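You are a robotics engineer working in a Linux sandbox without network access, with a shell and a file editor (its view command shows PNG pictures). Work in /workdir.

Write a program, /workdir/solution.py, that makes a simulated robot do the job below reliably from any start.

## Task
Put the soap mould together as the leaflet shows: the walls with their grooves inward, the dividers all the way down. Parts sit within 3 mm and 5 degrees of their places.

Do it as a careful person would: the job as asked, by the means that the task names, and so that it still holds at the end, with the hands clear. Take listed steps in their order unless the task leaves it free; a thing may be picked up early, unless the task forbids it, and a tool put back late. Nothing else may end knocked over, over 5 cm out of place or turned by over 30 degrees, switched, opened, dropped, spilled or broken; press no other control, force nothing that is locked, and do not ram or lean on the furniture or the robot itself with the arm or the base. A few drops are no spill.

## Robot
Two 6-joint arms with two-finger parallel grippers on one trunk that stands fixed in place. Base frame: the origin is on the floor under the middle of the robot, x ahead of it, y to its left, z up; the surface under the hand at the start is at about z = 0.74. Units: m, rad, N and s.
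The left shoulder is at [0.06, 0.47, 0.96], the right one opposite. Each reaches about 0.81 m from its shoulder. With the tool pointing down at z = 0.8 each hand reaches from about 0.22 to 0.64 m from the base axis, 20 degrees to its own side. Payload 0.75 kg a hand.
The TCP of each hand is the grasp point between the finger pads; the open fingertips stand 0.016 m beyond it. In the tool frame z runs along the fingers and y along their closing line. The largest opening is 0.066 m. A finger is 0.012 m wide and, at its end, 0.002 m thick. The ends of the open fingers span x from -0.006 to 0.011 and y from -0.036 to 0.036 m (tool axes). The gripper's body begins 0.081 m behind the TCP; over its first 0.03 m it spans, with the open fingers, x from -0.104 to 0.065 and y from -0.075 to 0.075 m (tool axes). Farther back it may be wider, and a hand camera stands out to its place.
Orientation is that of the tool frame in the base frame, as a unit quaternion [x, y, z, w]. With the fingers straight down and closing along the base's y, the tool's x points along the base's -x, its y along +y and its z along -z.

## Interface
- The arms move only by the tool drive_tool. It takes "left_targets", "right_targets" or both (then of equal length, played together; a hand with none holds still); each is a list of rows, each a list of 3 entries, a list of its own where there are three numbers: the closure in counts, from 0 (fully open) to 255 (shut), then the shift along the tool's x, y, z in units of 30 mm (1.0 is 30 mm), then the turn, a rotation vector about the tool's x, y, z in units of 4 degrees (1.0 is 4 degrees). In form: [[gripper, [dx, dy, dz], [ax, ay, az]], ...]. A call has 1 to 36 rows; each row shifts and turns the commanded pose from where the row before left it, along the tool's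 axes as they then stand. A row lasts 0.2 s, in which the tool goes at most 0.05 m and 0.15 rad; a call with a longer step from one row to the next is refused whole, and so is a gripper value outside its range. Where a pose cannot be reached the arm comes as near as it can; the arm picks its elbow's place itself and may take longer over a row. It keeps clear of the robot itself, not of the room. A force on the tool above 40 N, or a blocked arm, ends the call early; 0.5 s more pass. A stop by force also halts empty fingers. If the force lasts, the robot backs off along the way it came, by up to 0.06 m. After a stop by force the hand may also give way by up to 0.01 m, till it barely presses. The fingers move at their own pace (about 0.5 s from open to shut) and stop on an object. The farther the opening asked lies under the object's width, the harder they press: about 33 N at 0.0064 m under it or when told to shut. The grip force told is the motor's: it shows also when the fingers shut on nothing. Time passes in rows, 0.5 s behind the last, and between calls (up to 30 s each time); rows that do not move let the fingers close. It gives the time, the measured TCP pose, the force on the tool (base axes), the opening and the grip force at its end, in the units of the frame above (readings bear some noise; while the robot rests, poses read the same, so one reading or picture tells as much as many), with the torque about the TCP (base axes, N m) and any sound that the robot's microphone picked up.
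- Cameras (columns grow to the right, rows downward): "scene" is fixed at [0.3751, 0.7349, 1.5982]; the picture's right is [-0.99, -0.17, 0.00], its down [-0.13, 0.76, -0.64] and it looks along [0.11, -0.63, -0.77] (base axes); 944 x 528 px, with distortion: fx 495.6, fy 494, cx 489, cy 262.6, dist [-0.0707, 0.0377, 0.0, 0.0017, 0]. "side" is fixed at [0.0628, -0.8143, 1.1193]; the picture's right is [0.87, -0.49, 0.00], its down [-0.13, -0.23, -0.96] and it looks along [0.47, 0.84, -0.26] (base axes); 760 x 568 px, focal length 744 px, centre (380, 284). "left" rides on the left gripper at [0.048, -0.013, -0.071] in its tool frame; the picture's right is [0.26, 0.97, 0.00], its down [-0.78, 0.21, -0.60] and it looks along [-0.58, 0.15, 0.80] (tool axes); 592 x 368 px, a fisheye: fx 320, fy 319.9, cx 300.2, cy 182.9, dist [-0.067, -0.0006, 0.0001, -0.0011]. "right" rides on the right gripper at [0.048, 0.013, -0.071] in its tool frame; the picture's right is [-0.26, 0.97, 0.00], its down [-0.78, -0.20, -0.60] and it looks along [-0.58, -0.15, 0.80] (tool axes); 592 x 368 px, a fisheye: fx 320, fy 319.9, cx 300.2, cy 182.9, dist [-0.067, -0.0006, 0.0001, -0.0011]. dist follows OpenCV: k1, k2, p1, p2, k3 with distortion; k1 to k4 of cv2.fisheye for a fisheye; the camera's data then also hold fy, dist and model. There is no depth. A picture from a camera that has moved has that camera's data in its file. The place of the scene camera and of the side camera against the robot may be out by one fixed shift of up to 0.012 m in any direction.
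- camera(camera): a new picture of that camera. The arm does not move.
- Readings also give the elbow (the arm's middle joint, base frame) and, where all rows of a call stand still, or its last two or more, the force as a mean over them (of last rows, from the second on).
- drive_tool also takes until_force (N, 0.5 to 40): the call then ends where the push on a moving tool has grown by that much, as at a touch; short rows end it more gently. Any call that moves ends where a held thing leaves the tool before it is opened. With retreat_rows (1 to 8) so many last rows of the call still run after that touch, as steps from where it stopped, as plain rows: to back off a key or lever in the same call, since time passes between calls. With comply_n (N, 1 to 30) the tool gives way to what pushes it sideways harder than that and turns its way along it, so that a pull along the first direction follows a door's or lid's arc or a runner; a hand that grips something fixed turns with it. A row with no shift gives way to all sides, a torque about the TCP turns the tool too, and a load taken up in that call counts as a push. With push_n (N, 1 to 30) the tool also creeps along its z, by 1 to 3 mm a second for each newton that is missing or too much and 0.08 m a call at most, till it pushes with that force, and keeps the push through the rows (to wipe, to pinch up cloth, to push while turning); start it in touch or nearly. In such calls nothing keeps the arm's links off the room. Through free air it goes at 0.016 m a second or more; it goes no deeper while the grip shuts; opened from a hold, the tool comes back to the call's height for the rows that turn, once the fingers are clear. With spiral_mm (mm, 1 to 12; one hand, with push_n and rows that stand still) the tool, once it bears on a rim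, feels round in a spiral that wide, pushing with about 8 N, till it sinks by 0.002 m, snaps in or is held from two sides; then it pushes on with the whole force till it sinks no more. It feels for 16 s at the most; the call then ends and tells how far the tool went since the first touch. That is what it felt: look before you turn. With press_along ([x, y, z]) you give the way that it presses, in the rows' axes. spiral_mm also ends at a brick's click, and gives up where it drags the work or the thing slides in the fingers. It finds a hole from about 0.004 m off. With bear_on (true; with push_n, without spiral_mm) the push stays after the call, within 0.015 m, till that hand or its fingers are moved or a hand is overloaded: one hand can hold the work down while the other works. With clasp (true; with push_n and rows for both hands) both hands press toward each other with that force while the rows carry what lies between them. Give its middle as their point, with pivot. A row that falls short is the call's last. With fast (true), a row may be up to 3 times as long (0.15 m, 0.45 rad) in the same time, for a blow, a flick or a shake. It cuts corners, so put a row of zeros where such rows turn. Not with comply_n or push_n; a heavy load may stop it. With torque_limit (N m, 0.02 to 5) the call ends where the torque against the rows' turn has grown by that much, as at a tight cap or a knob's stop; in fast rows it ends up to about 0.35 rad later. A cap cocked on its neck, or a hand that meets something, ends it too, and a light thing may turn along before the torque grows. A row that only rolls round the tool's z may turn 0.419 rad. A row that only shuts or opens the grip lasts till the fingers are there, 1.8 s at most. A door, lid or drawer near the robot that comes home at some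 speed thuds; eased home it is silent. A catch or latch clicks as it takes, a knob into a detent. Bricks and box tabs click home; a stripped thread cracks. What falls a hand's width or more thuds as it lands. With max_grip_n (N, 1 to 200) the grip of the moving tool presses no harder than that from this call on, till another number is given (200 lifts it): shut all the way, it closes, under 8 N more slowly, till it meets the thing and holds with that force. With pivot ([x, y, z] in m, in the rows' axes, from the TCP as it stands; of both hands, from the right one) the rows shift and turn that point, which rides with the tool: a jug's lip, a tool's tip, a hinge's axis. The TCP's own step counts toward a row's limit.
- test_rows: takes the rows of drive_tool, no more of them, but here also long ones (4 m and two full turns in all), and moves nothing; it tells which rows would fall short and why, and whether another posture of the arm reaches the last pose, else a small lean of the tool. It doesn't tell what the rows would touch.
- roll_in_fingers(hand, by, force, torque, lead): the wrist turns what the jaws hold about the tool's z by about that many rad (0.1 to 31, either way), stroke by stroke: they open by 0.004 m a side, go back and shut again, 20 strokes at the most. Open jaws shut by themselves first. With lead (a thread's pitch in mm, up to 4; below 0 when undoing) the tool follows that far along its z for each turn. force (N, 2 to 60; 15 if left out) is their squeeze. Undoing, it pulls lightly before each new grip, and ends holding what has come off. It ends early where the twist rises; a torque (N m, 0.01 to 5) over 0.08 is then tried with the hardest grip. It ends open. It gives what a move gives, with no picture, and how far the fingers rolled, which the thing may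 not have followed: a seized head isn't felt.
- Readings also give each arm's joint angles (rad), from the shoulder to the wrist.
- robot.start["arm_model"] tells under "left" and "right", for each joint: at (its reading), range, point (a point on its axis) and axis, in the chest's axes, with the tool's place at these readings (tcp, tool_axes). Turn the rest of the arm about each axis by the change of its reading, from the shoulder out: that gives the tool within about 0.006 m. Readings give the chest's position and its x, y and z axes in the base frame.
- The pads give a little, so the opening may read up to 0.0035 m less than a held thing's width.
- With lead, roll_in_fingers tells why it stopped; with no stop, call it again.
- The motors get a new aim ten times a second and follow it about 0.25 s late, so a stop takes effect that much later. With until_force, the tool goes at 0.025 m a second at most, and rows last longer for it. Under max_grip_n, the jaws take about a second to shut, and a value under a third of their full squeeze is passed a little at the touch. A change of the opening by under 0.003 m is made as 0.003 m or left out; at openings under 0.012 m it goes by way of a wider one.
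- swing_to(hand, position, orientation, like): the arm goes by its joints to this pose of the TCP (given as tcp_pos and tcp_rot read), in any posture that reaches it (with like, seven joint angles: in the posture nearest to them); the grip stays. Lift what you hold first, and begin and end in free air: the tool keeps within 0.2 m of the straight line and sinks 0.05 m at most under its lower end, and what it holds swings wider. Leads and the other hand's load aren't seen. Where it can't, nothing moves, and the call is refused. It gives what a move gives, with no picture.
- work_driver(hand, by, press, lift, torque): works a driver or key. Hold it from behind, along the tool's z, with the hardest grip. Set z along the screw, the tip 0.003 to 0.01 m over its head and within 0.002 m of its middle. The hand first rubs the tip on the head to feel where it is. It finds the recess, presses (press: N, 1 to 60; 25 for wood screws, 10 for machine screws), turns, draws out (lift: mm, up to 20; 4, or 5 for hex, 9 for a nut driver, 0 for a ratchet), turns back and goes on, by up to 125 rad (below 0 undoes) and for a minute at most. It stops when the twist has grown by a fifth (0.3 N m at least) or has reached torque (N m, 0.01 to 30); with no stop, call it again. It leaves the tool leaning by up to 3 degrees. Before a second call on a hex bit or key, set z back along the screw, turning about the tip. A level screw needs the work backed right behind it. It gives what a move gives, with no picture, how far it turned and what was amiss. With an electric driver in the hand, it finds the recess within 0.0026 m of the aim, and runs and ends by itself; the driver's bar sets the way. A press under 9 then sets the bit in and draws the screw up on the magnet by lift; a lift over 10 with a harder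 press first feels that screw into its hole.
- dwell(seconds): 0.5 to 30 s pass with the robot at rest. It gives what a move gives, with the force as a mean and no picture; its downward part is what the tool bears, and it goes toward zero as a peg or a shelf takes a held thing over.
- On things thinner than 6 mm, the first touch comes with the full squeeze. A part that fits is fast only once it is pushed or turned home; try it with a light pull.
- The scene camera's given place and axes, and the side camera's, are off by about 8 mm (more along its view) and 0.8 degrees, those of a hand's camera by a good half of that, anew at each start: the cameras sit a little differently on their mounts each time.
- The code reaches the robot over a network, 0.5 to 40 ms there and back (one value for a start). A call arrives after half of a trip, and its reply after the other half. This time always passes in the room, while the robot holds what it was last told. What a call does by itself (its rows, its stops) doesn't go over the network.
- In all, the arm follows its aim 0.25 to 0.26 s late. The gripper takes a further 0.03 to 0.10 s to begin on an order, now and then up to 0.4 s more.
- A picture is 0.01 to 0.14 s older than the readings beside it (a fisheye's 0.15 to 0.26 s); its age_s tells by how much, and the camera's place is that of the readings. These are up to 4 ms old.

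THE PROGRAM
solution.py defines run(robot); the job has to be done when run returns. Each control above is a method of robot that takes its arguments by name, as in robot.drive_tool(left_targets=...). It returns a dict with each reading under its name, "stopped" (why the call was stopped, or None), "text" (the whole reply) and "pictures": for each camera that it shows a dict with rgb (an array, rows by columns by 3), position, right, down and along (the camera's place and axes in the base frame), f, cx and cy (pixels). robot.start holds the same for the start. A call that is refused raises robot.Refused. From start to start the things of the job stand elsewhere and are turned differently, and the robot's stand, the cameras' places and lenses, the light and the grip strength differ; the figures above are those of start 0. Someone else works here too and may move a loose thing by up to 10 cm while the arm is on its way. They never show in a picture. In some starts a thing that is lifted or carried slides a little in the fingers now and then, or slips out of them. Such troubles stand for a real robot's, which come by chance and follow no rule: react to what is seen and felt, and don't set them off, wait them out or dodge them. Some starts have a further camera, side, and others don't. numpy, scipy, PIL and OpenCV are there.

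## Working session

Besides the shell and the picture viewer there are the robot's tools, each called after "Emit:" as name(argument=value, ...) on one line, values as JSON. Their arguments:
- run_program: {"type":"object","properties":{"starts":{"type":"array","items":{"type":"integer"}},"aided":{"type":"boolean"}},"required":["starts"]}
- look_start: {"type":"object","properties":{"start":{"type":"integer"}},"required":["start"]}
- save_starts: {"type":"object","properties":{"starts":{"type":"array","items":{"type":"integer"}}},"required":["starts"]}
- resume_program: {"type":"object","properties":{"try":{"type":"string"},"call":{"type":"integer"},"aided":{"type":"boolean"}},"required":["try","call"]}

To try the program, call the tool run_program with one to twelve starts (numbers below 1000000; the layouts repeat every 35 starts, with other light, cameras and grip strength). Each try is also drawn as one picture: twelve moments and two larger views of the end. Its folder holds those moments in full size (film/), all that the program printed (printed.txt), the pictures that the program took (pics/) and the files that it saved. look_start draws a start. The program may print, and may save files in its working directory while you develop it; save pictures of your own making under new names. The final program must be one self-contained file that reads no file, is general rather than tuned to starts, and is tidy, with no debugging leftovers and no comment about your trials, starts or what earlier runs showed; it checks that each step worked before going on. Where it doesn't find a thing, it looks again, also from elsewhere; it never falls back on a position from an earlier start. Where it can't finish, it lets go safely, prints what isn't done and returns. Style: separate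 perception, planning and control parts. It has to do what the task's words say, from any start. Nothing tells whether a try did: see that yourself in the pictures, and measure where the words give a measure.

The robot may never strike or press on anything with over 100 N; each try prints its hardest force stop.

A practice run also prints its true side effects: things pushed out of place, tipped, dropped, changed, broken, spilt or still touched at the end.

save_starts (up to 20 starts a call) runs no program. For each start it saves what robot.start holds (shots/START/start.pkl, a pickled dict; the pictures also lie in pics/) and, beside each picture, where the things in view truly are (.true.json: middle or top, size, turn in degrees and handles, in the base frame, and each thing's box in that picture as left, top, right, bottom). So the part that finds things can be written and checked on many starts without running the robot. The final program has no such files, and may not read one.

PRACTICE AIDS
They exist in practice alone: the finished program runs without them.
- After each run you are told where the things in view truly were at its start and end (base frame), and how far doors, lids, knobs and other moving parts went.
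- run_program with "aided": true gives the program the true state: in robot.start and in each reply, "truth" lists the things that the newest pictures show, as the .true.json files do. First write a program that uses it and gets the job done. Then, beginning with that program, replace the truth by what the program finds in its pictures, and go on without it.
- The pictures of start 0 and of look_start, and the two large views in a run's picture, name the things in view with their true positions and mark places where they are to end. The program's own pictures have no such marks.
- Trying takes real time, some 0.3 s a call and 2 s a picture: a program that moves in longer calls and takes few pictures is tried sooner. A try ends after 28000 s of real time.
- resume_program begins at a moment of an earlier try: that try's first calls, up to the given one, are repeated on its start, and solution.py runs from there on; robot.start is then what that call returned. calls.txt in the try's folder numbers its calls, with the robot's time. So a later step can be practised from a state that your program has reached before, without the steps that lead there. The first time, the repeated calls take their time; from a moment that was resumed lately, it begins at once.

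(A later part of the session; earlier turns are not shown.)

```bash
cd /workdir; cat src/40_clear.py src/42_transfers.py src/43_planner.py
```

```text
# ============================================================================
# Planning: keeping clear of the things and of the other arm
# ============================================================================

class Terrain:
    """The heights of all that stands on the table, with a narrow and with a wide margin."""

    BODY = np.concatenate(GRIPPER_POINTS)

    def __init__(self, scene, bodies):
        heights = grown(scene.tall, 8 * MM) + np.float32(TABLE_Z)
        heights[Ground.POINTS[..., 0] < PLATFORM_X] = PLATFORM_Z
        for body in bodies:
            for box in body.shape.boxes:
                corners = carry(body.pose, lattice(*box, 1.0))
                cells = Ground.outline(corners)
                heights[cells] = np.maximum(heights[cells], corners[:, 2].max())
        self.narrow, self.wide = grown(heights, 4 * MM), grown(heights, 12 * MM)

    @staticmethod
    def gap(heights, points):
        return (points[..., 2] - heights[Ground.cells(points)]).min(-1)

    def admits(self, tools, opening):
        """Whether the gripper fits at each of these poses, when it is moved with care."""
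        blades = np.concatenate(fingers(FINGER_POINTS, opening))
        return (self.gap(self.narrow, carry(tools, blades)) > 1 * MM) & (self.gap(self.wide, carry(tools, self.BODY)) > 6 * MM)


def hand_points(hand, opening=None):
    """The gripper and its load, in the tool's frame."""
    points = [Terrain.BODY, *fingers(FINGER_POINTS[::3], hand.opening if opening is None else opening)]
    if hand.load is not None:
        points.append(carry(hand.load.seat, lattice(*hand.load.shape.bounds, 15 * MM)))
    return np.concatenate(points)


def arm_points(hand, postures):
    """Points on an arm, its gripper and its load, for each of these postures."""
    return [np.concatenate([*hand.calibration.links(posture), carry(hand.calibration.tool(posture), hand_points(hand))])
            for posture in postures]


def apart(points, others, distance=40 * MM):
    """Whether each of these point sets keeps its distance from all of the others."""
    tree = cKDTree(np.concatenate(others))
    return all(np.isinf(tree.query(some, distance_upper_bound=distance)[0]).all() for some in points)


def joint_line(start, end, step=0.06):
    """Postures from start to end, which slow down toward both."""
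    count = math.ceil(np.max(np.abs(end - start) * [1, 1, 1, 0.7, 0.7, 0.7]) / step) + 1
    shares = np.arange(1, count + 1) / count
    return start + (shares - 0.1 * np.sin(2 * math.pi * shares))[:, None] * (end - start)


class Router:
    """Ways for one hand through free air, while the other stands still."""

    def __init__(self, hand, other, terrain):
        self.hand, self.terrain = hand, terrain
        self.other = arm_points(other, [other.posture])
        self.points = hand_points(hand)
        self.checked = {}

    def clear(self, start, end):
        key = (start.tobytes(), end.tobytes())
        if key not in self.checked:
            line = joint_line(start, end, 0.03)
            tools = self.hand.calibration.tool(np.r_[[start], line])
            gaps = Terrain.gap(self.terrain.wide, carry(tools, self.points))
            from_ends = np.linalg.norm(tools[:, None, :3, 3] - tools[[0, -1], :3, 3], axis=2)
            wanted = np.minimum(25 * MM, (np.maximum(gaps[[0, -1]], [-np.inf, 4 * MM]) - 4 * MM + 0.25 * from_ends).min(1))
            self.checked[key] = (gaps >= wanted).all() and apart(arm_points(self.hand, line[::-2]), self.other, 30 * MM)
        return self.checked[key]

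    def above(self, posture):
        """Postures that lie higher than this one, some also nearer to the shoulder."""
        tool = self.hand.calibration.tool(posture)
        inward = unit((self.hand.arm.shoulder - tool[:3, 3]) * [1, 1, 0])
        tools = np.array([shifted(tool, up * UP + back * inward) for up, back in
                          ((0.03, 0), (0.07, 0), (0.07, 0.04), (0.13, 0.03), (0.13, 0.12), (0.2, 0.2))])
        postures = self.hand.calibration.posture(tools)
        return list(postures[self.hand.arm.ease(postures) > 0])

    def route(self, goal):
        """The postures of a clear way to the goal, or None."""
        start, home = self.hand.posture, self.hand.home
        ways = [[start, *first, *middle, *last, goal]
                for first in [[]] + [[posture] for posture in self.above(start)] for middle in ([], [home])
                for last in [[]] + [[posture] for posture in self.above(goal)]]
        ways.sort(key=lambda way: np.abs(np.diff(way, axis=0)).max(1).sum() + 0.1 * len(way))
        for way in ways:
            if all(self.clear(a, b) for a, b in zip(way, way[1:])):
                return np.concatenate([joint_line(a, b) for a, b in zip(way, way[1:])])
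        return None
# ============================================================================
# Planning: how a part gets into a hand
# ============================================================================

HOVER = 70 * MM         # from how far back a hand looks at its grasp, and how far it lifts
PLAY = 16 * MM          # how much wider than a thing the fingers are opened


def backed(tools, distance):
    """Poses of the tool, drawn back as steeply as the plane of the fingers allows."""
    closing = tools[..., :3, 1]
    return shifted(tools, distance * unit(UP - closing * closing[..., 2:]))


def strain(hand, tools, lift):
    """A cost for each of these poses of the tool, which grows toward the end of the arm's range."""
    ease = np.minimum(*(hand.arm.ease(hand.calibration.posture(backed(tools, back))) for back in (0, lift)))
    return np.where((ease > 0.04) & (tools[..., 2, 2] < -0.4), 0.25 / (np.maximum(ease, 0) + 0.05), np.inf)


def hold_strain(hand, tools, opening, terrain=None, lift=HOVER):
    """The strain of poses in which the fingers are round a part, as far as there is room for them."""
    costs = strain(hand, tools, lift)
    if terrain is not None:
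        reached = np.isfinite(costs)
        costs[reached] = np.where(terrain.admits(tools[reached], opening), costs[reached], np.inf)
    return costs


class Grasp:
    """A pose of the tool in a part's frame, with the part's width there.

    'target' is where the open hand is sent: the part tips from there into the grasp as the fingers shut."""

    def __init__(self, where, target, width, opening, sink):
        self.pose, self.target, self.width, self.opening, self.sink = where, target, width, opening, sink


class Grasps:
    """A choice of grasps of one kind, each with a cost. The fingers slant along the part, if at all."""

    def __init__(self, width, frames, offsets, best_offset, leans=(0,), sink=0.0):
        choices = list(itertools.product(frames, offsets, (-1, 1), (0, math.pi), np.arange(-30, 36, 5) * DEG))
        self.poses = np.array([frame @ pointing_down((sign * offset * MM, 0, sink * abs(tilt)), yaw, tilt)
                               for frame, offset, sign, yaw, tilt in choices])
        self.costs = np.array([((offset - best_offset) / 22) ** 2 + (tilt / (18 * DEG)) ** 2
                               for _, offset, _, _, tilt in choices])
        self.width, self.opening, self.leans, self.sink = width, width + PLAY, np.array(leans) * DEG, sink
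        self.tipped = np.array([frames[0] @ pose(turn=(lean, 0, 0)) @ inverse(frames[0]) for lean in self.leans])

    def grasp(self, index, lean=0):
        return Grasp(self.poses[index], self.tipped[lean] @ self.poses[index], self.width,
                     self.opening + 30 * MM * abs(self.leans[lean]), self.sink)


def face_grasps(shape, depth, offsets):
    """From the top. A wall that is out of reach otherwise is taken with a lean, and tips over a little in the grip."""
    return Grasps(shape.thickness, [pose((0, 0, shape.height - depth * MM))], offsets, 0,
                  (0, -9, 9, -18, 18) if shape.colour == WALL else (0,))


def edge_grasps(shape, offsets):
    """For a part that lies on a face: by its top and foot, with the fingertips sunk onto what it lies on."""
    frames = [pose((0, 0, BREADTH / 2), (roll, 0, 0)) @ pose((0, 0, 6.5 * MM - shape.thickness / 2))
              for roll in (-math.pi / 2, math.pi / 2)]
    return Grasps(BREADTH, frames, offsets, offsets[0], sink=5.5 * MM)


GRASPS = {SIDE_WALL: face_grasps(SIDE_WALL, 20, (13, 25, 42)), END_WALL: face_grasps(END_WALL, 20, (11, 25, 42, 56)),
          LONG_DIVIDER: face_grasps(LONG_DIVIDER, 19, (13, 28)), SHORT_DIVIDER: face_grasps(SHORT_DIVIDER, 18, (19, 23))}
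EDGE_GRASPS = {SIDE_WALL: edge_grasps(SIDE_WALL, (42, 76)), END_WALL: edge_grasps(END_WALL, (40, 62)),
               LONG_DIVIDER: edge_grasps(LONG_DIVIDER, (44, 78, 100)), SHORT_DIVIDER: edge_grasps(SHORT_DIVIDER, (56, 70))}


class Picks:
    """The ways to take a part from where it rests: poses of the tool on the part, and their costs for each hand."""

    def __init__(self, planner, part, grasps):
        terrain, targets = planner.terrain([part]), part.pose @ grasps.tipped[:, None] @ grasps.poses
        costs = np.array([hold_strain(hand, targets, grasps.opening, terrain) for hand in planner.hands])
        costs += grasps.costs + 60 * np.abs(grasps.leans)[:, None] + planner.whims(costs.shape)
        self.hands, self.part, self.grasps, self.poses = planner.hands, part, grasps, grasps.poses
        self.costs, self.leans = costs.min(1), costs.argmin(1)

    def transfer(self, cost, hand, index):
        return Transfer(cost, self.hands[hand], self.part, self.grasps.grasp(index, self.leans[hand, index]))


class Passes:
    """The same for a part that a hand holds already: it keeps it, or holds it out for the other hand."""

    COST = 8.0
    MEETINGS = np.array([pose((x, y, z), (0, 0, yaw * DEG)) @ pose(turn=(0, pitch * DEG, 0)) @ pose(turn=(roll * DEG, 0, 0))
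                         for x, y, z, yaw, pitch, roll in itertools.product(
                             (0.32, 0.4), (-0.05, 0.05), (0.9, 0.96), range(0, 360, 15), (-18, 0, 18), (-52, -38, 0, 38, 52))])
    BODY = np.concatenate([lattice(low, high, 12 * MM) for low, high in GRIPPER_BOXES])

    def __init__(self, planner, part, giver, grip, width):
        self.hands, self.part, self.grasps = planner.hands, part, GRASPS[part.shape]
        self.giver, self.taker = sorted(self.hands, key=lambda hand: hand is not giver)
        self.grip, self.poses = grip, np.r_[self.grasps.poses, [grip]]
        self.costs, self.meetings = np.full((2, len(self.poses)), np.inf), {}
        self.costs[self.hands.index(giver), -1] = 0
        self.meet(planner.terrain([part]), self.beside(width))

    def gripper(self, opening):
        return np.concatenate([self.BODY, *fingers(FINGER_POINTS, opening)])

    def beside(self, width):
        """The grasps that the taker can come to without touching the giver."""
        giver, taker = [carry(self.grip, self.gripper(width + PLAY))], self.gripper(self.grasps.opening)
        return [index for index, grasp in enumerate(self.grasps.poses) if apart(
            [carry(shifted(grasp, back * MM * UP), taker) for back in (0, 25, 50)], giver, 22 * MM)]

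    def meet(self, terrain, indices):
        """For each of these grasps, the easiest pose in which the part can be held out."""
        poses = self.MEETINGS[np.isfinite(strain(self.giver, self.MEETINGS @ self.grip, HOVER))]
        low = np.r_[carry(self.grip, Terrain.BODY), self.part.corners(np.eye(4))]
        poses = poses[Terrain.gap(terrain.wide, carry(poses, low)) > 35 * MM]
        giving = strain(self.giver, poses @ self.grip, HOVER) + 10 * (poses[:, 2, 3] - 0.9)
        for index in indices if len(poses) else []:
            costs = giving + strain(self.taker, poses @ self.grasps.poses[index], HOVER)
            for k in np.argsort(costs)[:4]:
                if np.isfinite(costs[k]) and self.arms_apart(poses[k], self.grasps.poses[index]):
                    self.costs[self.hands.index(self.taker), index] = self.COST + costs[k] + self.grasps.costs[index]
                    self.meetings[index] = poses[k]
                    break

    def arms_apart(self, where, grasp):
        giver, taker = self.giver.calibration, self.taker.calibration
        links = giver.links(giver.posture(where @ self.grip)) + [carry(where @ self.grip, Terrain.BODY)]
        hover = backed(where @ grasp, HOVER)
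        return apart(taker.links(taker.posture(where @ grasp)) + [carry(hover, Terrain.BODY)], links, 45 * MM)

    def transfer(self, cost, hand, index):
        if self.hands[hand] is self.giver or index not in self.meetings:
            return Transfer(cost, self.giver, self.part, None)
        return Transfer(cost, self.taker, self.part, self.grasps.grasp(index), self.meetings[index])
# ============================================================================
# Planning: which hand takes which part, and where to
# ============================================================================

class Transfer:
    """A hand takes a part by a grasp, unless it has it already, and brings it to a goal.

    If the other hand has the part, that holds it out at the pose 'meeting' first.
    The goal is a seat in a place of the mould, a pose on the table, or None if it is to be chosen later."""

    def __init__(self, cost, hand, part, grasp, meeting=None):
        self.cost, self.hand, self.part, self.grasp, self.meeting = cost, hand, part, grasp, meeting
        self.goal = self.place = None

    def to(self, goal, place=None):
        self.goal, self.place = goal, place
        return self


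def cheapest(transfers):
    return min(transfers, key=lambda transfer: transfer.cost)


class Planner:
    """Chooses the transfers."""

    DETOUR = 15.0       # the cost of setting a part down on the way
    HOPELESS = 100.0    # the cost of setting it down where nothing is gained by that

    def __init__(self, scene, hands):
        self.scene, self.hands = scene, hands
        self.unrest = 0         # setbacks since the last part went in: the more, the more the choices vary
        self.random = np.random.default_rng(0)

    def whims(self, shape):
        return self.random.uniform(0, min(max(self.unrest - 1, 0), 4), shape)

    def terrain(self, without=()):
        return Terrain(self.scene, [thing for thing in self.scene.things if not thing.held and thing not in without])

    def open_places(self):
        """The places that are still empty, step by step."""
        filled = [part.place for part in self.scene.parts]
        return [places for places in ([place for place in step if place not in filled] for step in STEPS) if places]

    def places_for(self, part):
        return [place for step in self.open_places() for place in step if place.shape is part.shape]

    def free_parts(self, shape):
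        return [part for part in self.scene.parts if part.shape is shape and part.place is None]

    def urgent(self, part):
        """Whether a fallen part has to be taken up now. A divider may wait for its turn, unless it lies on the base."""
        over_base = (Ground.outline(part.corners()) & Ground.outline(self.scene.base.corners())).any()
        return part.shape.colour == WALL or part.shape is self.open_places()[0][0].shape or over_base

    def picks(self, part):
        return Picks(self, part, GRASPS[part.shape])

    def place_costs(self, place, base, terrain, grips):
        """For each hand, seat and grip: the cost of filling a place, with the base at this pose."""
        tools, opening = (base @ place.seats)[:, None] @ grips, GRASPS[place.shape].opening
        return np.array([2 * hold_strain(hand, tools, opening, terrain, place.entry + 25 * MM) for hand in self.hands])

    def direct(self, ways, place):
        """The transfer straight into a place, by the best of these ways to get the part."""
        costs = ways.costs[:, None] + self.place_costs(place, self.scene.base.pose, self.terrain([ways.part]), ways.poses)
        hand, seat, grip = np.unravel_index(costs.argmin(), costs.shape)
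        return ways.transfer(costs.min(), hand, grip).to(place.seats[seat], place)

    def spots(self, part, taken):
        """Poses on the table where a part can stand with room round it."""
        taken = grown(np.uint8(taken | ~self.scene.floor), 24 * MM) > 0
        x, y, yaw = np.meshgrid(np.arange(0.24, 0.63, 0.035), np.arange(-0.56, 0.57, 0.04), np.arange(8) * math.pi / 4)
        poses = flat_pose(x.ravel(), y.ravel(), TABLE_Z, yaw.ravel())
        return poses[~taken[Ground.cells(carry(poses, lattice(*part.shape.bounds, 20 * MM)))].any(1)]

    def aside(self, ways, places, base, keep_free=False):
        """The transfer to a spot on the table from which the part goes best into one of these places."""
        part, terrain, grasps = ways.part, self.terrain([ways.part]), GRASPS[ways.part.shape]
        ends = np.min([self.place_costs(place, base, Terrain(self.scene, ()), grasps.poses) for place in places], axis=(0, 2))

        def costs_via(spots, terrain):
            there = np.array([hold_strain(hand, spots[:, None] @ ways.poses, grasps.opening, terrain) for hand in self.hands])
            onward = (there[..., :len(grasps.poses)] + (grasps.costs + ends)[:, None]).min((0, 2))
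            return ways.costs[:, None] + there + np.minimum(onward, self.HOPELESS)[:, None]

        spots = self.spots(part, (terrain.narrow > TABLE_Z + 1 * MM) | keep_free)
        if not len(spots):
            return ways.transfer(np.inf, 0, 0)
        spots = spots[np.argsort(costs_via(spots, None).min((0, 2)))[:40]]
        costs = costs_via(spots, terrain)
        hand, spot, grip = np.unravel_index(costs.argmin(), costs.shape)
        return ways.transfer(costs.min() + self.DETOUR / 3, hand, grip).to(spots[spot])

    def onward(self, ways):
        """The best transfer of one part: into a place if it is its turn, or else onto the table."""
        places = self.places_for(ways.part)
        options = [self.direct(ways, place) for place in places if place in self.open_places()[0]]
        if not options or cheapest(options).cost > (2 * self.DETOUR if ways.part.shape.colour == WALL else self.HOPELESS):
            options.append(self.aside(ways, places, self.scene.base.pose))
        return cheapest(options)

    def for_load(self, hand):
        part = hand.load
        best = self.onward(Passes(self, part, hand, inverse(part.seat), hand.width))
        if np.isinf(best.cost):
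            raise Trouble(f"the {hand.name} hand cannot bring the {part} anywhere")
        return best

    def for_fallen(self, part):
        """The transfer for a part that lies anyhow: by its faces if that can be done, or else by its edges."""
        best = self.onward(self.picks(part))
        picks = Picks(self, part, EDGE_GRASPS[part.shape])
        for choice in np.argsort(picks.costs, axis=None)[:24:2] if best.cost > 2 * self.DETOUR else []:
            edgewise = picks.transfer(picks.costs.flat[choice], *np.unravel_index(choice, picks.costs.shape))
            if edgewise.cost < best.cost and Passes(self, part, edgewise.hand, edgewise.grasp.pose, BREADTH).meetings:
                return edgewise
        return best

    def for_step(self):
        """The transfer that best begins what is left of the present step."""
        places = self.open_places()[0]
        ways, walls = [self.picks(part) for part in self.free_parts(places[0].shape)], places[0].shape.colour == WALL
        table = {(way, place): self.direct(way, place) for way in ways for place in places}
        pairs = min((list(zip(order, places)) for order in itertools.permutations(ways)), key=lambda pairs: sum(
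            min(table[pair].cost, 2 * self.DETOUR if walls else self.HOPELESS) for pair in pairs))
        best = cheapest(table[pair] for pair in pairs)
        if best.cost > self.DETOUR and walls:
            for way, place in pairs:
                detour = self.aside(way, [place], self.scene.base.pose)
                if detour.cost < min(best.cost, self.HOPELESS):
                    return detour
        if np.isinf(best.cost):
            raise Trouble(f"no hand can bring a {best.part} to its place")
        return best
```

```bash
cd /workdir; cat src/44_station.py src/46_sights.py src/50_hands.py
```

```text
# ============================================================================
# Planning: sliding the base to where both hands reach all of it
# ============================================================================

def base_at(ways):
    """Poses of the base for rows of (x, y, yaw)."""
    return flat_pose(ways[..., 0], ways[..., 1], TABLE_Z, ways[..., 2])


class Slide:
    """A way for the base, and the walls that stand in it."""

    def __init__(self, poses, obstacles, cost):
        self.poses, self.obstacles, self.cost = poses, obstacles, cost

    def swept(self, base):
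        return np.any([Ground.outline(base.corners(where), 8 * MM) for where in self.poses], 0)


class Stations:
    """Chooses where the base is to stand and how it gets there."""

    NEAR_EDGE = 0.198
    ROOM = 16 * MM
    OUTLINE = lattice(BASE.bounds[0], BASE.bounds[1] * [1, 1, 0], 14 * MM)

    def __init__(self, planner):
        self.planner, self.scene = planner, planner.scene
        rim = self.OUTLINE[(np.abs(self.OUTLINE[:, :2]) > BASE.bounds[1, :2] - 1e-6).any(1)]
        self.rim = np.unique(rim, axis=0)
        self.bare = Terrain(self.scene, ())
        self.picks = {shape: self.pick_costs(shape) for shape in GRASPS}
        self.rows, self.costs = self.candidates()

    def pick_costs(self, shape):
        """For each hand and grasp: the cost of getting the parts of a shape, walls also by way of the table."""
        costs = [self.planner.picks(part).costs for part in self.planner.free_parts(shape)]
        costs = np.array([some for some in costs if shape.colour == WALL or np.isfinite(some).any()] or [np.zeros((2, 1))])
        if shape.colour == PLASTIC:
            return costs.max(0)
        detour = np.where(costs.min(2, keepdims=True) < Planner.DETOUR, Planner.DETOUR / 3, Planner.DETOUR)
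        return np.minimum(costs, GRASPS[shape].costs + detour).mean(0)

    def cost(self, base):
        """How awkward it is to fill the empty places with the base at this pose."""
        return sum((self.picks[place.shape][:, None] + self.planner.place_costs(
            place, base, self.bare, GRASPS[place.shape].poses)).min() for step in self.planner.open_places() for place in step)

    def candidates(self):
        """Rows of (x, y, yaw) near the robot, and their costs."""
        rows = []
        for y, yaw in itertools.product(np.arange(0.02, 0.075, 0.01), np.array([-6, 0, 6, 90]) * DEG):
            rows.append((self.NEAR_EDGE - (self.rim @ about_z(yaw)[0]).min(), y, yaw))
        costs = np.array([self.cost(base_at(np.array(row))) for row in rows])
        best = np.argsort(costs)[:(costs < costs.min() + 4).sum()]
        return np.array(rows)[best], costs[best]

    def well_placed(self):
        return self.cost(self.scene.base.pose) < self.costs.min(initial=np.inf) + 4.5

    def distances(self):
        """Maps of the distance from what must stay, and from each wall that stands on the table."""
        scene = self.scene
        walls = [thing for thing in scene.standing() if thing.shape.colour == WALL]
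        fixed = (scene.tall > 0) | (Ground.POINTS[..., 0] < self.NEAR_EDGE - self.ROOM - Ground.STEP)
        for thing in scene.group(scene.rack):
            fixed |= Ground.outline(thing.corners())
        return walls, [ndimage.distance_transform_edt(~cells) * Ground.STEP
                       for cells in [fixed] + [Ground.outline(wall.corners()) for wall in walls]]

    def ways(self, start, end):
        """The straight way, and ways that do all their turning at one spot: each as four corners."""
        ways = [np.linspace(start, end, 4)]
        for x, y in itertools.product(np.arange(0.31, 0.56, 0.03), np.arange(-0.15, 0.16, 0.03)):
            ways.append([start, (x, y, start[2]), (x, y, end[2]), end])
        return np.array(ways)

    def best_slide(self):
        """The best way to a good station; its obstacles have to be set aside first."""
        start = np.r_[self.scene.base.pose[:2, 3], yaw_of(self.scene.base.pose)]
        walls, distances = self.distances()
        wanted = [min(self.ROOM, chart[Ground.cells(carry(base_at(start), self.rim))].min() - 3 * MM) for chart in distances]
        best = Slide(None, [], np.inf)
        for station, cost in zip(self.rows, self.costs):
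            if cost > best.cost:
                break
            corners = self.ways(start, np.r_[station[:2], start[2] + wrap(station[2] - start[2], math.pi)])
            rows = np.linspace(corners[:, :-1], corners[:, 1:], 10, axis=2).reshape(len(corners), -1, 3)
            cells = Ground.cells(carry(base_at(rows), self.rim))
            gaps = np.array([chart[cells].min(2) for chart in distances])
            blocked = gaps.min(2) < np.array(wanted)[:, None]
            lengths = (np.linalg.norm(np.diff(corners, axis=1) * [1, 1, 0.2], axis=2)).sum(1)
            tight = np.where(blocked[..., None], 0, np.maximum(30 * MM - gaps, 0))[1:].sum(0).mean(1)
            costs = np.where(blocked[0], np.inf, cost + 4 * blocked.sum(0) + 10 * lengths + 100 * tight)
            way = costs.argmin()
            if costs[way] < best.cost:
                steps = [np.linspace(a, b, 2 + int(np.linalg.norm((b - a) * [1, 1, 0.2]) / (12 * MM)))[1:]
                         for a, b in zip(corners[way], corners[way, 1:]) if np.abs(b - a).max() > 1e-3]
                best = Slide(base_at(np.concatenate([[start]] + steps)),
                             [wall for wall, hit in zip(walls, blocked[1:, way]) if hit], costs[way])
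        if best.poses is None:
            raise Trouble("the base cannot be slid within reach")
        return best


class Handles:
    """Chooses how the two hands hold the base along a way: by its pins, or by the side walls that sit on them."""

    def __init__(self, planner):
        scene = planner.scene
        self.hands, self.terrain, self.whims = planner.hands, planner.terrain(scene.group(scene.base)), planner.whims
        walls = [part for part in scene.group(scene.base) if part.shape is SIDE_WALL]
        tilts, choices = np.array([0, 12, 24, 33]) * DEG, []
        for pin in PINS:
            if not any(wall.seat[1, 3] * pin[1] > 0 for wall in walls):
                choices += [(pointing_down(pin - 10 * MM * UP, yaw, tilt), PIN_WIDTH, tilt)
                            for yaw, tilt in itertools.product(np.arange(24) * 15 * DEG, tilts)]
        for wall in walls:
            terrain = planner.terrain([wall])
            for x, yaw, tilt in itertools.product((-PIN_X, -CELL / 2, CELL / 2, PIN_X), (0, math.pi), tilts):
                grasp = wall.seat @ pointing_down((x, 0, wall.shape.height - 20 * MM), yaw, tilt)
                if terrain.admits(scene.base.pose @ grasp, wall.shape.thickness + PLAY):
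                    choices.append((grasp, wall.shape.thickness, tilt))
        self.poses, self.widths, self.tilts = map(np.array, zip(*choices))

    def options(self, hand, poses):
        """For each grasp: how many of the poses it can follow, and its cost up to each of them."""
        tools = poses[None] @ self.poses[:, None]
        costs = strain(hand, tools, HOVER / 2)
        costs[:, 0] = strain(hand, tools[:, 0], HOVER)
        costs += (self.tilts[:, None] / (30 * DEG)) ** 2 + 0.3 * self.whims((len(costs), 1))
        # A pin creeps out of the fingers unless it is drawn along their closing line.
        across = (np.diff(tools[..., :3, 3], axis=1) * unit(np.cross(tools[:, 1:, :3, 1], UP))).sum(2)
        costs[:, 1:] += (np.abs(across).cumsum(1) / (5 * self.widths[:, None])) ** 2
        roll = hand.calibration.posture(tools)[..., 5]
        costs[:, 1:][np.abs(np.diff(roll)) > 1] = np.inf
        reached = np.isfinite(np.maximum.accumulate(costs, 1))
        costs[reached] = np.where(self.terrain.admits(tools[reached], PIN_WIDTH + PLAY), costs[reached], np.inf)
        return np.maximum.accumulate(costs, 1)

    def best(self, poses):
        """For both hands the grasp and its handle's width, and the first part of the way, which they can follow."""
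        left, right = (self.options(hand, poses) for hand in self.hands)
        wrists = carry(self.poses, [[0, 0, -0.12]])[:, 0]
        crowding = (0.25 / (np.linalg.norm(wrists[:, None] - wrists, axis=2) + 1e-3)) ** 6
        for end in [*range(len(poses) - 1, 2, -2), min(2, len(poses) - 1)]:
            costs = left[:, end, None] + right[:, end] + crowding
            for pair in np.argsort(costs, axis=None)[:120:3]:
                chosen = list(np.unravel_index(pair, costs.shape))
                if costs.flat[pair] < 9 and self.keep_apart(self.poses[chosen], poses[:end + 1]):
                    return dict(zip(self.hands, self.poses[chosen])), self.widths[chosen], poses[:end + 1]
        raise Trouble("the hands cannot both hold the base")

    def keep_apart(self, grasps, poses):
        for where in poses[::-4]:
            a, b = (arm_points(hand, [hand.calibration.posture(where @ grasp)]) for hand, grasp in zip(self.hands, grasps))
            if not apart(a, b, 50 * MM):
                return False
        return True
# ============================================================================
# Planning: from where the idle hand watches
# ============================================================================

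def sight_poses(hand, lens, target):
    """Poses of the tool from which its camera has the target in the part of the picture that the fingers leave free."""
    ray = lens.rays(np.array([lens.centre[0], 0.26 * lens.height]))
    across = unit(np.cross([0, 1, 0], ray))
    to_camera = np.array([across, np.cross(ray, across), ray])
    x, y, _ = target - hand.arm.shoulder
    poses = []
    for turn, dip, distance, roll in itertools.product(
            np.arange(-4, 5) * 22 * DEG, np.array([28, 41, 54]) * DEG, (0.2, 0.26, 0.33), np.arange(4) * math.pi / 2):
        camera = np.eye(4)
        camera[:3, :3] = about_z(math.atan2(y, x) + turn) @ about_y(math.pi / 2 + dip) @ about_z(roll)
        camera[:3, 3] = target - distance * camera[:3, 2]
        camera[:3, :3] = camera[:3, :3] @ to_camera
        poses.append(camera @ inverse(hand.calibration.mount))
    return np.array(poses)


class Sights:
    """Ranks the postures from which one hand can watch the other put a part into the mould."""

    TOLERANCE = np.array([2.0, 2.0, 2.5]) * MM
    TRIED = 45

    def __init__(self, planner, eyes, watcher, transfer):
        self.scene, self.eyes, self.watcher, self.worker = planner.scene, eyes, watcher, transfer.hand
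        self.terrain, self.part, self.place = planner.terrain(), transfer.part, transfer.place
        self.seat = self.scene.base.pose @ transfer.goal
        self.postures = [self.worker.calibration.posture(shifted(self.seat, up * UP) @ inverse(self.part.seat))
                         for up in (self.place.entry + 3 * MM, 0, self.place.entry + 25 * MM)]

    def reachable(self):
        hand, lens = self.watcher, self.eyes.latest[self.watcher].lens
        tools = sight_poses(hand, lens, self.seat[:3, 3] + 45 * MM * UP)
        postures = hand.calibration.posture(tools)
        gaps = Terrain.gap(self.terrain.wide, carry(tools, hand_points(hand, FULL_OPENING)))
        postures = postures[(hand.arm.ease(postures) > 0.12) & (gaps > 25 * MM)]
        worker = arm_points(self.worker, self.postures)
        postures = [posture for posture in postures if apart(arm_points(hand, [posture]), worker, 50 * MM)]
        return [postures[k] for k in np.random.default_rng(0).permutation(len(postures))[:self.TRIED]]

    def doubt(self, posture):
        """How uncertain the ends of the part would be against the base, as seen from here."""
        arms = {self.watcher: (posture, FULL_OPENING), self.worker: (self.postures[0], self.worker.opening)}
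        view = HandView(self.watcher, copy.copy(self.eyes.latest[self.watcher]), arms)
        view.reset()
        part, mould = Body(shifted(self.seat, (self.place.entry + 3 * MM) * UP), self.part.shape), self.scene.group(self.scene.base)
        fit = Fit([view], [part] + mould, [view.tie(), grip_tie(None, part, part.pose)] + resting_ties(mould))
        fit.edges = [Edges(view, fit.bodies, step=2 * Edges.STEP)]
        fit.information = fit.equations(1.0, assume_seen=True)[0]
        spread = fit.spread(part, self.scene.base, part.shape.bounds * [1, 0, 0]) / self.TOLERANCE
        along = np.abs(self.seat[:3, 0] @ self.scene.base.pose[:3, :3])
        return np.linalg.norm(spread * (1 + 1.5 * along))

    def ranked(self):
        return sorted(self.reachable(), key=self.doubt)
# ============================================================================
# Control: moving the hands
# ============================================================================

class Trouble(Exception):
    """A step did not turn out as planned; the job looks round again and goes on from what it finds."""


class Hand:
    """One arm with its gripper and camera.

    The joints stick, so each rests short of its aim by a lag that depends on the way it last moved.
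    The hand learns these lags and adds them to its aims."""

    LAGS = np.array([[-3, -36, 3, -2, -9, -5], [3, 8, 11, 3, 0, 4]]) * 1e-3     # moving down, moving up
    SLACK = np.array([2, 2.5, 4, 3, 4, 4]) * 1e-3       # a joint is not turned back for less than this
    RUN_UP = np.array([18, 30, 30, 22, 25, 22]) * 1e-3

    def __init__(self, name, start):
        self.name, self.arm = name, Arm(name, start)
        tool = tool_reading(start, name)
        self.calibration = Calibration(self.arm, inverse(tool) @ camera_pose(start["pictures"][name]))
        self.read(start)
        self.aim = self.arm.solve(tool)
        self.home = self.arm.solve(pointing_down((0.30, 0.40 * self.arm.side, 1.0), -30 * DEG * self.arm.side))
        self.lags, self.learnt_at = self.LAGS.copy(), self.posture
        self.ways = np.ones(6, int)     # for each joint: 1 if it last moved up
        self.closure = 0
        self.load, self.width = None, 0.0       # the part that it holds, and how wide that is between the fingers
        self.correction = np.zeros(6)   # from the calibrated pose to the one last seen in a picture

    def read(self, readings):
        self.posture = self.arm.posture(readings)
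        self.opening = readings[self.name + "_width"]
        self.force = np.array(readings[self.name + "_wrist_force"])

    @property
    def tool(self):
        return nudged(self.calibration.tool(self.posture), self.correction)

    def posture_for(self, tool):
        return self.calibration.posture(nudged(tool, -self.correction))

    def distance_to(self, tool):
        return np.linalg.norm(difference(tool, self.tool) * [1, 1, 0.5, 0.03, 0.03, 0.05])

    def line_to(self, tool, step):
        """The postures along a straight line to this pose."""
        start = self.tool
        way = difference(tool, start)
        count = max(1, math.ceil(max(np.linalg.norm(way[:3]), 0.3 * np.linalg.norm(way[3:])) / step))
        path = np.array([self.posture_for(halfway(start, tool, k / count)) for k in range(1, count + 1)])
        if np.isnan(path).any() or (path < self.arm.low).any() or (path > self.arm.high).any():
            raise Trouble(f"the {self.name} hand cannot reach along a line")
        return path

    def run_up(self, tool):
        """Postures that come down to this pose with all joints sliding: only so do they stop where expected."""
        goal = self.posture_for(tool)
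        down = goal - self.posture_for(shifted(tool, 20 * MM * UP))
        start = goal - np.where(down > -2e-3, 1, -1) * np.maximum(np.abs(down), self.RUN_UP)
        if np.isnan(start).any():
            raise Trouble(f"the {self.name} hand cannot reach so far")
        return np.r_[joint_line(self.posture, start, 0.04), np.linspace(start, goal, 7)]

    def aims_along(self, path, steady):
        """The aims that take the joints through these postures, after one that only takes up the lags.

        In a steady move a joint keeps the lag that it has, unless it has to turn back."""
        lag, last, runs, aims = self.aim - self.posture, self.posture, np.zeros(6), []
        for posture in path:
            step = posture - last
            runs = np.where(step * runs < 0, 0, runs) + step
            ways = np.where(np.abs(runs) > self.SLACK, runs > 0, self.ways)
            anew = (ways != self.ways) | ((np.abs(runs) > self.SLACK) & (not steady))
            lag, self.ways = np.where(anew, self.lags[ways, range(6)], lag), ways
            if not aims:
                aims.append(self.aim + 0.8 * (last + lag - self.aim))
            aims.append(np.clip(posture + lag, self.arm.low + 0.005, self.arm.high - 0.005))
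            last = posture
        return aims

    def learn_lags(self):
        """After a run-up: take over the lags, wholly in a new posture and in part in the same one."""
        share = 0.5 if np.abs(self.posture - self.learnt_at).max() < 0.1 else 0.9
        self.lags[self.ways, range(6)] += share * (self.aim - self.posture - self.lags[self.ways, range(6)])
        self.learnt_at = self.posture

    def row(self, start, end):
        step = inverse(self.arm.tool(start)) @ self.arm.tool(end)
        return [self.closure, (step[:3, 3] / 0.03).tolist(), (rotation_vector(step[:3, :3]) / (4 * DEG)).tolist()]

    def rows_needed(self, start, end):
        way = difference(self.arm.tool(end), self.arm.tool(start))
        return max(1, math.ceil(max(np.linalg.norm(way[:3]) / 0.044, np.linalg.norm(way[3:]) / 0.135)))


class Motion:
    """Sends the hands' moves to the robot."""

    MOST_ROWS, REST_ROWS = 36, 2

    def __init__(self, robot):
        self.robot = robot
        self.hands = [Hand(name, robot.start) for name in ("left", "right")]
        self.aims_known = True

    def other(self, hand):
        return self.hands[hand is self.hands[0]]

    def read(self, reply):
        for hand in self.hands:
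            hand.read(reply)
        return reply

    def drive(self, aims, **options):
        """Take each of these hands through its list of aims, and let them come to rest."""
        ways = {hand: [hand.aim] for hand in aims}
        for k in range(max(map(len, aims.values())) + self.REST_ROWS):
            ahead = [some[min(k, len(some) - 1)] for some in aims.values()]
            count = max(hand.rows_needed(ways[hand][-1], aim) for hand, aim in zip(aims, ahead))
            for way, aim in zip(ways.values(), ahead):
                way.extend(np.linspace(way[-1], aim, count + 1)[1:])
        for first in range(0, len(next(iter(ways.values()))) - 1, self.MOST_ROWS):
            parts = {hand: way[first:first + self.MOST_ROWS + 1] for hand, way in ways.items()}
            rows = {hand.name + "_targets": [hand.row(a, b) for a, b in zip(part, part[1:])]
                    for hand, part in parts.items()}
            reply = self.read(self.robot.drive_tool(**rows, **options))
            for hand, part in parts.items():
                hand.aim = hand.posture if reply["stopped"] else part[-1]
            if reply["stopped"]:
                self.aims_known = False
                raise Trouble(f"a move was stopped: {reply['stopped']}")

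    def follow(self, paths, steady=False):
        """Move each of these hands through its postures."""
        self.drive({hand: hand.aims_along(path, steady) for hand, path in paths.items()})

    def straight(self, goals, step=10 * MM):
        self.follow({hand: hand.line_to(tool, step) for hand, tool in goals.items()}, steady=True)

    def reach(self, goals, tolerance=1.5 * MM, tries=3):
        """Bring these hands down to poses in free air, again and again till their readings show them there."""
        for _ in range(tries):
            self.follow({hand: hand.run_up(tool) for hand, tool in goals.items()})
            for hand in goals:
                hand.learn_lags()
            goals = {hand: tool for hand, tool in goals.items() if hand.distance_to(tool) > tolerance}
            if not goals:
                break

    def renew_aims(self):
        """A stop leaves the aims uncertain. With the hands in free air, give them outright."""
        for hand in [] if self.aims_known else self.hands:
            tool, angles = hand.arm.tool(hand.aim), np.zeros(7)
            angles[Arm.JOINTS] = hand.aim * hand.arm.sense
            self.read(self.robot.swing_to(hand=hand.name, position=tool[:3, 3].tolist(), like=angles.tolist(),
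                                          orientation=Rotation.from_matrix(tool[:3, :3]).as_quat().tolist()))
        self.aims_known = True

    def relax(self, hands):
        """Take back the aims to where the hands have got to, so that they press on nothing."""
        self.drive({hand: list(np.linspace(hand.aim, hand.posture + hand.lags.mean(0), 4)[1:]) for hand in hands})

    def set_fingers(self, hands, opening):
        """Open the fingers this far; 0 shuts them on what lies between them."""
        closure = int(round(255 * (1 - opening / FULL_OPENING)))
        if any(hand.closure != closure for hand in hands):
            for hand in hands:
                hand.closure = closure
            self.drive({hand: [hand.aim] * 2 for hand in hands})
```

```bash
cd /workdir; cat src/52_steps.py src/54_insert.py src/60_job.py
```

```text
# ============================================================================
# Control: the single steps
# ============================================================================

class Steps:
    """Looking round, taking, setting down and sliding, each with its checks."""

    SWEEP = ((0.34, 0.36, 0, -25), (0.42, 0.46, -120, -25), (0.5, 0.44, -90, -25),      # x, y, yaw and tilt, for the left
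             (0.5, 0.30, -60, -10), (0.5, 0.22, -60, 5), (0.42, 0.12, -85, 18), (0.33, 0.13, -60, 22), (0.26, 0.22, -30, -10))
    CLEAR_Z = TABLE_Z + BASE_TOP + SHORT_DIVIDER.height + 15 * MM

    def __init__(self, robot):
        self.motion, self.scene = Motion(robot), Scene()
        self.hands = self.motion.hands
        self.eyes, self.planner = Eyes(robot, self.hands, self.scene), Planner(self.scene, self.hands)

    def try_travel(self, hand, posture):
        path = Router(hand, self.motion.other(hand), self.planner.terrain()).route(posture)
        if path is not None:
            hand.correction = np.zeros(6)
            self.motion.follow({hand: path})
        return path is not None

    def park(self, hand):
        if np.abs(hand.posture - hand.home).max() > 0.1 and not self.try_travel(hand, hand.home):
            raise Trouble(f"the {hand.name} hand finds no way back")

    def travel(self, hand, tool):
        posture = hand.calibration.posture(tool)
        if np.isnan(posture).any() or not self.try_travel(hand, posture):
            raise Trouble(f"the {hand.name} hand finds no clear way")

    def rise(self, hand, height):
        """Draw the hand back, upward, or as far as the arm gets."""
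        for share in (1, 0.8, 0.6, 0.4):
            tool = backed(hand.tool, share * height)
            if hand.arm.ease(hand.posture_for(tool)) > -0.1:
                return self.motion.straight({hand: tool})

    def withdraw(self):
        """Whatever the hands were doing: keep what they truly hold, let go of all else and get clear."""
        self.motion.relax(self.hands)
        for hand in self.hands:
            if hand.load is not None and not self.grips(hand, hand.width):
                hand.load.pose = hand.tool @ hand.load.seat
                hand.load.release()
                hand.load = None
            if hand.load is None and hand.closure == 255:
                self.motion.set_fingers([hand], min(hand.opening + PLAY, FULL_OPENING))
        for hand in sorted(self.hands, key=lambda hand: hand.load is not None):
            if not apart(*(arm_points(one, [one.posture]) for one in self.hands)) and hand.load is None:
                self.rise(hand, HOVER)
            lowest = carry(hand.tool, hand_points(hand))[:, 2].min()
            if lowest < self.CLEAR_Z:
                self.rise(hand, self.CLEAR_Z - lowest)
        self.motion.renew_aims()

    def look_round(self):
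        """Take both cameras over the table and find all things anew."""
        for hand in self.hands:
            self.park(hand)
        self.motion.set_fingers([hand for hand in self.hands if hand.load is None], FULL_OPENING)
        views, waver = [], self.planner.random.uniform(-1, 1, 3) * [15 * MM, 15 * MM, 10] * (self.planner.unrest > 0)
        for x, y, yaw, tilt in np.array(self.SWEEP) + np.r_[waver, 0]:
            self.motion.follow({hand: joint_line(hand.posture, hand.calibration.posture(pointing_down(
                (x, hand.arm.side * y, 1.05), hand.arm.side * yaw * DEG, tilt * DEG)), 0.09) for hand in self.hands})
            views += self.eyes.views(self.hands)
        self.motion.follow({hand: joint_line(hand.posture, hand.home, 0.09) for hand in self.hands})
        lost = self.eyes.survey(views)
        if lost:
            raise Trouble("not found: " + ", ".join(map(str, lost)))

    def close_in(self, hand, grasp, part, lookers):
        """Bring an open hand down onto its grasp."""
        for _ in range(3):
            self.motion.reach({hand: backed(part.pose @ grasp.target, 26 * MM)})
            self.eyes.look(lookers, [part])
            if hand.distance_to(backed(part.pose @ grasp.target, 26 * MM)) < 2.5 * MM:
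                break
        self.motion.straight({hand: backed(part.pose @ grasp.target, -grasp.sink)}, 7 * MM)

    @staticmethod
    def grips(hand, thickness):
        return max(thickness - 3.7 * MM, 1.2 * MM) < hand.opening < thickness + 1.5 * MM

    def check_grip(self, hand, thickness):
        if not self.grips(hand, thickness):
            raise Trouble(f"the {hand.name} hand's fingers are {hand.opening / MM:.1f} mm apart")

    def take(self, transfer):
        """Take a part from where it rests, or from the other hand."""
        hand, part, grasp, other = transfer.hand, transfer.part, transfer.grasp, self.motion.other(transfer.hand)
        lookers = [hand, other] if part.held else [hand]
        if part.held:
            self.park(hand)
            self.travel(other, transfer.meeting @ inverse(part.seat))
            part.pose = other.tool @ part.seat
        else:
            self.park(other)
        self.travel(hand, backed(part.pose @ grasp.target, HOVER))
        self.motion.set_fingers([hand], FULL_OPENING)
        self.check_part(part, lookers, grasp)
        self.motion.set_fingers([hand], grasp.opening)
        self.close_in(hand, grasp, part, lookers)
        off, closing = (inverse(part.pose) @ hand.tool - grasp.target)[:3, 3], grasp.pose[:3, 1]
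        self.motion.set_fingers([hand], 0)
        self.check_grip(hand, grasp.width)
        giver, other.load = other.load and other, None
        hand.load, hand.width, part.carrier, part.loose = part, grasp.width, hand, False
        part.seat = inverse(shifted(grasp.pose, off - closing * (off @ closing)))
        if giver:
            self.open_and_rise(giver)
            self.park(giver)
        else:
            self.rise(hand, HOVER)
        self.check_grip(hand, grasp.width)

    def check_part(self, part, lookers, grasp):
        """Look whether a part is as the plan has it."""
        before = part.corners()
        fit = self.eyes.look(lookers, [part])
        if not part.held and np.abs(part.corners() - before).max() > 9 * MM:
            raise Trouble(f"the {part} has been moved")
        if part.shape.colour == WALL and grasp.width < BREADTH and faces_wrong_way(fit.views[:1], part):
            part.pose = turned_round(part.pose)
            part.seat = turned_round(part.seat) if part.held else None
            raise Trouble(f"the {part} faces the other way")

    def open_and_rise(self, hand):
        self.motion.set_fingers([hand], hand.width + PLAY)
        self.rise(hand, 60 * MM)
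        self.motion.set_fingers([hand], FULL_OPENING)

    def let_go(self, hand):
        part = hand.load
        part.pose, hand.load = hand.tool @ part.seat, None
        part.release()
        self.open_and_rise(hand)

    def set_down(self, transfer):
        hand, part = transfer.hand, transfer.part
        self.travel(hand, shifted(transfer.goal, HOVER * UP) @ inverse(part.seat))
        for above, step in ((12 * MM, 10 * MM), (-3 * MM, 3 * MM)):
            self.motion.straight({hand: shifted(transfer.goal, above * UP) @ inverse(part.seat)}, step)
        self.check_grip(hand, hand.width)
        self.let_go(hand)
        part.loose = False
        self.eyes.look([hand], [part])

    def lay_down(self, hand):
        """Lower a part onto a free spot of the table, in whatever way it is held, and let go."""
        part, tool = hand.load, hand.tool
        spots = self.planner.spots(part, self.planner.terrain().narrow > TABLE_Z + 1 * MM)
        held = flat_pose(0, 0, 0, -yaw_of(tool @ part.seat)) @ shifted(tool, -(tool @ part.seat)[:3, 3])
        tools = shifted(spots @ held, (2 * MM - carry(held, hand_points(hand))[:, 2].min()) * UP)
        tool = tools[strain(hand, tools, HOVER).argmin()]
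        self.travel(hand, shifted(tool, HOVER * UP))
        self.motion.straight({hand: tool})
        self.let_go(hand)

    def slide_base(self, grasps, widths, way):
        """Pinch two handles of the base and draw it along the way."""
        base, opening = self.scene.base, widths.max() + PLAY
        for hand in self.hands:
            self.park(hand)
        for hand, grasp in grasps.items():
            self.travel(hand, shifted(base.pose @ grasp, HOVER * UP))
        self.motion.set_fingers(self.hands, FULL_OPENING)
        self.eyes.look(self.hands, [base])
        self.motion.set_fingers(self.hands, opening)
        for above in (20 * MM, 0):
            self.motion.reach({hand: shifted(base.pose @ grasp, above * UP) for hand, grasp in grasps.items()})
            self.eyes.look(self.hands, [base])
        self.motion.set_fingers(self.hands, 0)
        for hand, width in zip(grasps, widths):
            self.check_grip(hand, width)
        grips = {hand: inverse(base.pose) @ hand.tool for hand in self.hands}
        lead = np.zeros(3)
        for poses in np.array_split(way[1:], math.ceil(len(way) / 6)):
            paths = {hand: hand.posture_for(shifted(poses @ grip, lead)) for hand, grip in grips.items()}
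            if any(np.isnan(path).any() for path in paths.values()):
                break
            self.motion.follow(paths)
            self.scene.put(base, self.base_between(grips))
            lead = np.clip(lead + 0.8 * (poses[-1] - base.pose)[:3, 3], -12 * MM, 12 * MM) * [1, 1, 0]
        self.motion.relax(self.hands)
        self.motion.set_fingers(self.hands, opening)
        self.motion.straight({hand: shifted(hand.tool, HOVER / 2 * UP) for hand in self.hands})
        self.motion.set_fingers(self.hands, FULL_OPENING)
        self.eyes.look(self.hands, [base])

    @staticmethod
    def base_between(grips):
        """The pose of the base, from the two hands that hold it."""
        on_base = np.array([carry(grip, PAD) for grip in grips.values()])
        in_room = np.array([carry(hand.tool, PAD) for hand in grips])
        yaw = np.subtract(*(math.atan2(*(pair[0] - pair[1])[1::-1]) for pair in (in_room, on_base)))
        x, y, _ = in_room.mean(0) - about_z(yaw) @ on_base.mean(0)
        return flat_pose(x, y, TABLE_Z, yaw)
# ============================================================================
# Control: putting a part into the mould
# ============================================================================

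class Insertion:
    """One hand lowers a part into its place while the other hand's camera watches."""

    PRESS = 4 * MM      # how far below a touch the hand is sent
    SEATED = 3.2 * MM   # a part that seems no higher than this needs no more pushing
    NEARLY = 11 * MM    # from here it may drop home by itself, should the fingers have come to rest on something
    ASTRAY = 3.5 * MM   # a part that has come down this far beside its seat is lifted again

    def __init__(self, steps, transfer):
        self.steps, self.transfer = steps, transfer
        self.motion, self.eyes, self.base = steps.motion, steps.eyes, steps.scene.base
        self.hand, self.part, self.entry = transfer.hand, transfer.part, transfer.place.entry
        self.watcher = steps.motion.other(self.hand)

    @property
    def seat(self):
        return self.base.pose @ self.transfer.goal

    def misses(self):
        """How far the part's two lower ends lie from their seats: along the part, across it and upward."""
        ends = self.part.shape.bounds * [1, 0, 0]
        return carry(inverse(self.seat) @ self.part.pose, ends) - ends

    def tool_at(self, height):
        return shifted(self.seat, height * UP) @ inverse(self.part.seat)

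    def look(self):
        self.steps.check_grip(self.hand, self.hand.width)
        self.eyes.look([self.watcher, self.hand], [self.part, self.base])
        return self.misses()

    def post_watcher(self, sights):
        """Send the watcher to the best of the sights that it has not been to yet, and look."""
        while sights:
            if self.steps.try_travel(self.watcher, sights.pop(0)):
                return self.look()
        raise Trouble(f"the {self.watcher.name} hand finds nowhere to watch from")

    def line_up(self):
        """Bring the part to just above where it engages."""
        for _ in range(4):
            self.motion.reach({self.hand: self.tool_at(self.entry + 5 * MM)}, 1 * MM, tries=2)
            if (np.abs(self.look())[:, :2] < [1.0 * MM, 1.4 * MM]).all():
                break

    def wiggle(self):
        """Press lightly and move to and fro, first along the part and then across it, most at an end that is held up."""
        off, heights = inverse(self.seat) @ self.part.pose, self.misses()[:, 2]
        start = flat_pose(*-off[:2, 3], -self.PRESS, -yaw_of(off)) @ inverse(self.seat) @ self.hand.tool
        uneven = np.clip((heights[1] - heights[0]) / (5 * MM), -1, 1)
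        corners = np.array([(0, 0), (0, 0), (2, 0), (-2, 0), (0, 0), (0, 2), (0, -2), (0, 0)]) * MM
        tools = [self.seat @ flat_pose(x, y, 0, uneven * y / (0.35 * self.part.shape.length)) @ start
                 for x, y in np.linspace(corners[:-1], corners[1:], 3, axis=1)[:, 1:].reshape(-1, 2)]
        self.motion.follow({self.hand: self.hand.posture_for(np.array(tools))})

    def sinks_to(self, height):
        """Look, and wiggle for as long as that helps, till the whole part is below this height."""
        highest, in_vain = self.look()[:, 2].max(), 0
        while highest > height and in_vain < 2 and np.abs(self.misses()[:, :2]).max() < self.ASTRAY:
            self.wiggle()
            before, highest = highest, self.look()[:, 2].max()
            in_vain += highest > before - 1.5 * MM
        return highest <= height

    def push_home(self):
        drop = self.misses()[:, 2].mean() - self.entry + 8 * MM
        self.motion.straight({self.hand: shifted(self.hand.tool, -drop * UP)}, 4 * MM)
        if not self.sinks_to(self.entry - 3.5 * MM):
            return False
        for _ in range(2):
            self.motion.straight({self.hand: self.tool_at(-4 * MM)}, 6 * MM)
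            if self.sinks_to(self.SEATED) or self.misses()[:, 2].max() < self.NEARLY:
                return True
        return False

    def draw_out(self):
        """Lift the part clear, and level it on the way so that it does not jam."""
        for _ in range(3):
            self.motion.straight({self.hand: self.tool_at(self.entry + 8 * MM)}, 5 * MM)
            if self.look()[:, 2].min() > self.entry + 1 * MM:
                break

    def run(self):
        self.steps.travel(self.hand, self.tool_at(self.entry + 25 * MM))
        self.motion.set_fingers([self.watcher], FULL_OPENING)
        sights = Sights(self.steps.planner, self.eyes, self.watcher, self.transfer).ranked()
        for attempt in range(6):
            if attempt % 2 == 0:
                self.post_watcher(sights)
            self.line_up()
            if self.push_home():
                break
            self.draw_out()
        else:
            raise Trouble(f"the {self.part} does not go in")
        self.motion.relax([self.hand])
        self.steps.let_go(self.hand)
        self.part.pose = halfway(self.part.pose, self.seat, 0.5)
        self.eyes.look([self.watcher, self.hand], [self.part, self.base])
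        self.steps.scene.settle(self.part)
        if self.part.place is None:
            raise Trouble(f"the {self.part} is not all the way down")
# ============================================================================
# The job
# ============================================================================

class Job:
    """Puts the mould together, looking round anew whenever a step has not turned out as planned."""

    MOST_UNREST = 10        # setbacks with no part going in
    MOST_SETBACKS = 25
    MOST_TRANSFERS = 24     # between two setbacks

    def __init__(self, robot):
        self.steps = Steps(robot)
        self.scene, self.planner, self.hands = self.steps.scene, self.steps.planner, self.steps.hands

    def carry_out(self, transfer):
        if transfer.grasp is not None:
            self.steps.take(transfer)
        if transfer.goal is None:
            self.carry_out(self.planner.for_load(transfer.hand))
        elif transfer.place is None:
            self.steps.set_down(transfer)
        else:
            Insertion(self.steps, transfer).run()
            self.planner.unrest = 0

    def put_right(self):
        """Deal with what a hand holds and with what has fallen."""
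        for hand in self.hands:
            if hand.load is not None:
                self.carry_out(self.planner.for_load(hand))
        for part in self.scene.parts:
            if part.loose and self.planner.urgent(part):
                transfer = self.planner.for_fallen(part)
                if np.isfinite(transfer.cost):
                    self.carry_out(transfer)

    def bring_base_near(self):
        for _ in range(self.MOST_TRANSFERS):
            stations = Stations(self.planner)
            if stations.well_placed():
                return
            slide = stations.best_slide()
            if slide.obstacles:
                transfer = cheapest(self.planner.aside(self.planner.picks(part), self.planner.places_for(part), slide.poses[-1],
                                                       slide.swept(self.scene.base)) for part in slide.obstacles)
                if np.isinf(transfer.cost):
                    raise Trouble(f"the {transfer.part} cannot be set aside")
                self.carry_out(transfer)
            else:
                self.steps.slide_base(*Handles(self.planner).best(slide.poses))
        raise Trouble("the base does not come within reach")

    def work(self):
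        """One pass, from a look round to the end of the job. True if the look round showed nothing left to do."""
        self.steps.look_round()
        if not self.planner.open_places():
            return True
        self.put_right()
        if self.planner.open_places():
            self.bring_base_near()
        for _ in range(self.MOST_TRANSFERS):
            self.put_right()
            if self.planner.open_places():
                self.carry_out(self.planner.for_step())
        return False

    def give_up(self):
        """Set down what is held, get clear and tell what is left to do."""
        try:
            self.steps.withdraw()
            for hand in self.hands:
                if hand.load is not None:
                    self.steps.lay_down(hand)
                self.steps.park(hand)
        except Exception as trouble:
            print(f"Could not get clear: {trouble}")
        print("Not in place: " + (", ".join(str(part) for part in self.scene.parts if part.place is None) or "unsure"))

    def run(self):
        troubled = False
        for _ in range(self.MOST_SETBACKS):
            try:
                if troubled:
                    self.steps.withdraw()
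                troubled = False
                if self.work():
                    return print("The mould is complete.")
            except Exception as trouble:
                print(f"Setback: {trouble}")
                troubled, self.planner.unrest = True, self.planner.unrest + 1
                if self.planner.unrest >= self.MOST_UNREST:
                    break
        self.give_up()


def run(robot):
    Job(robot).run()
```

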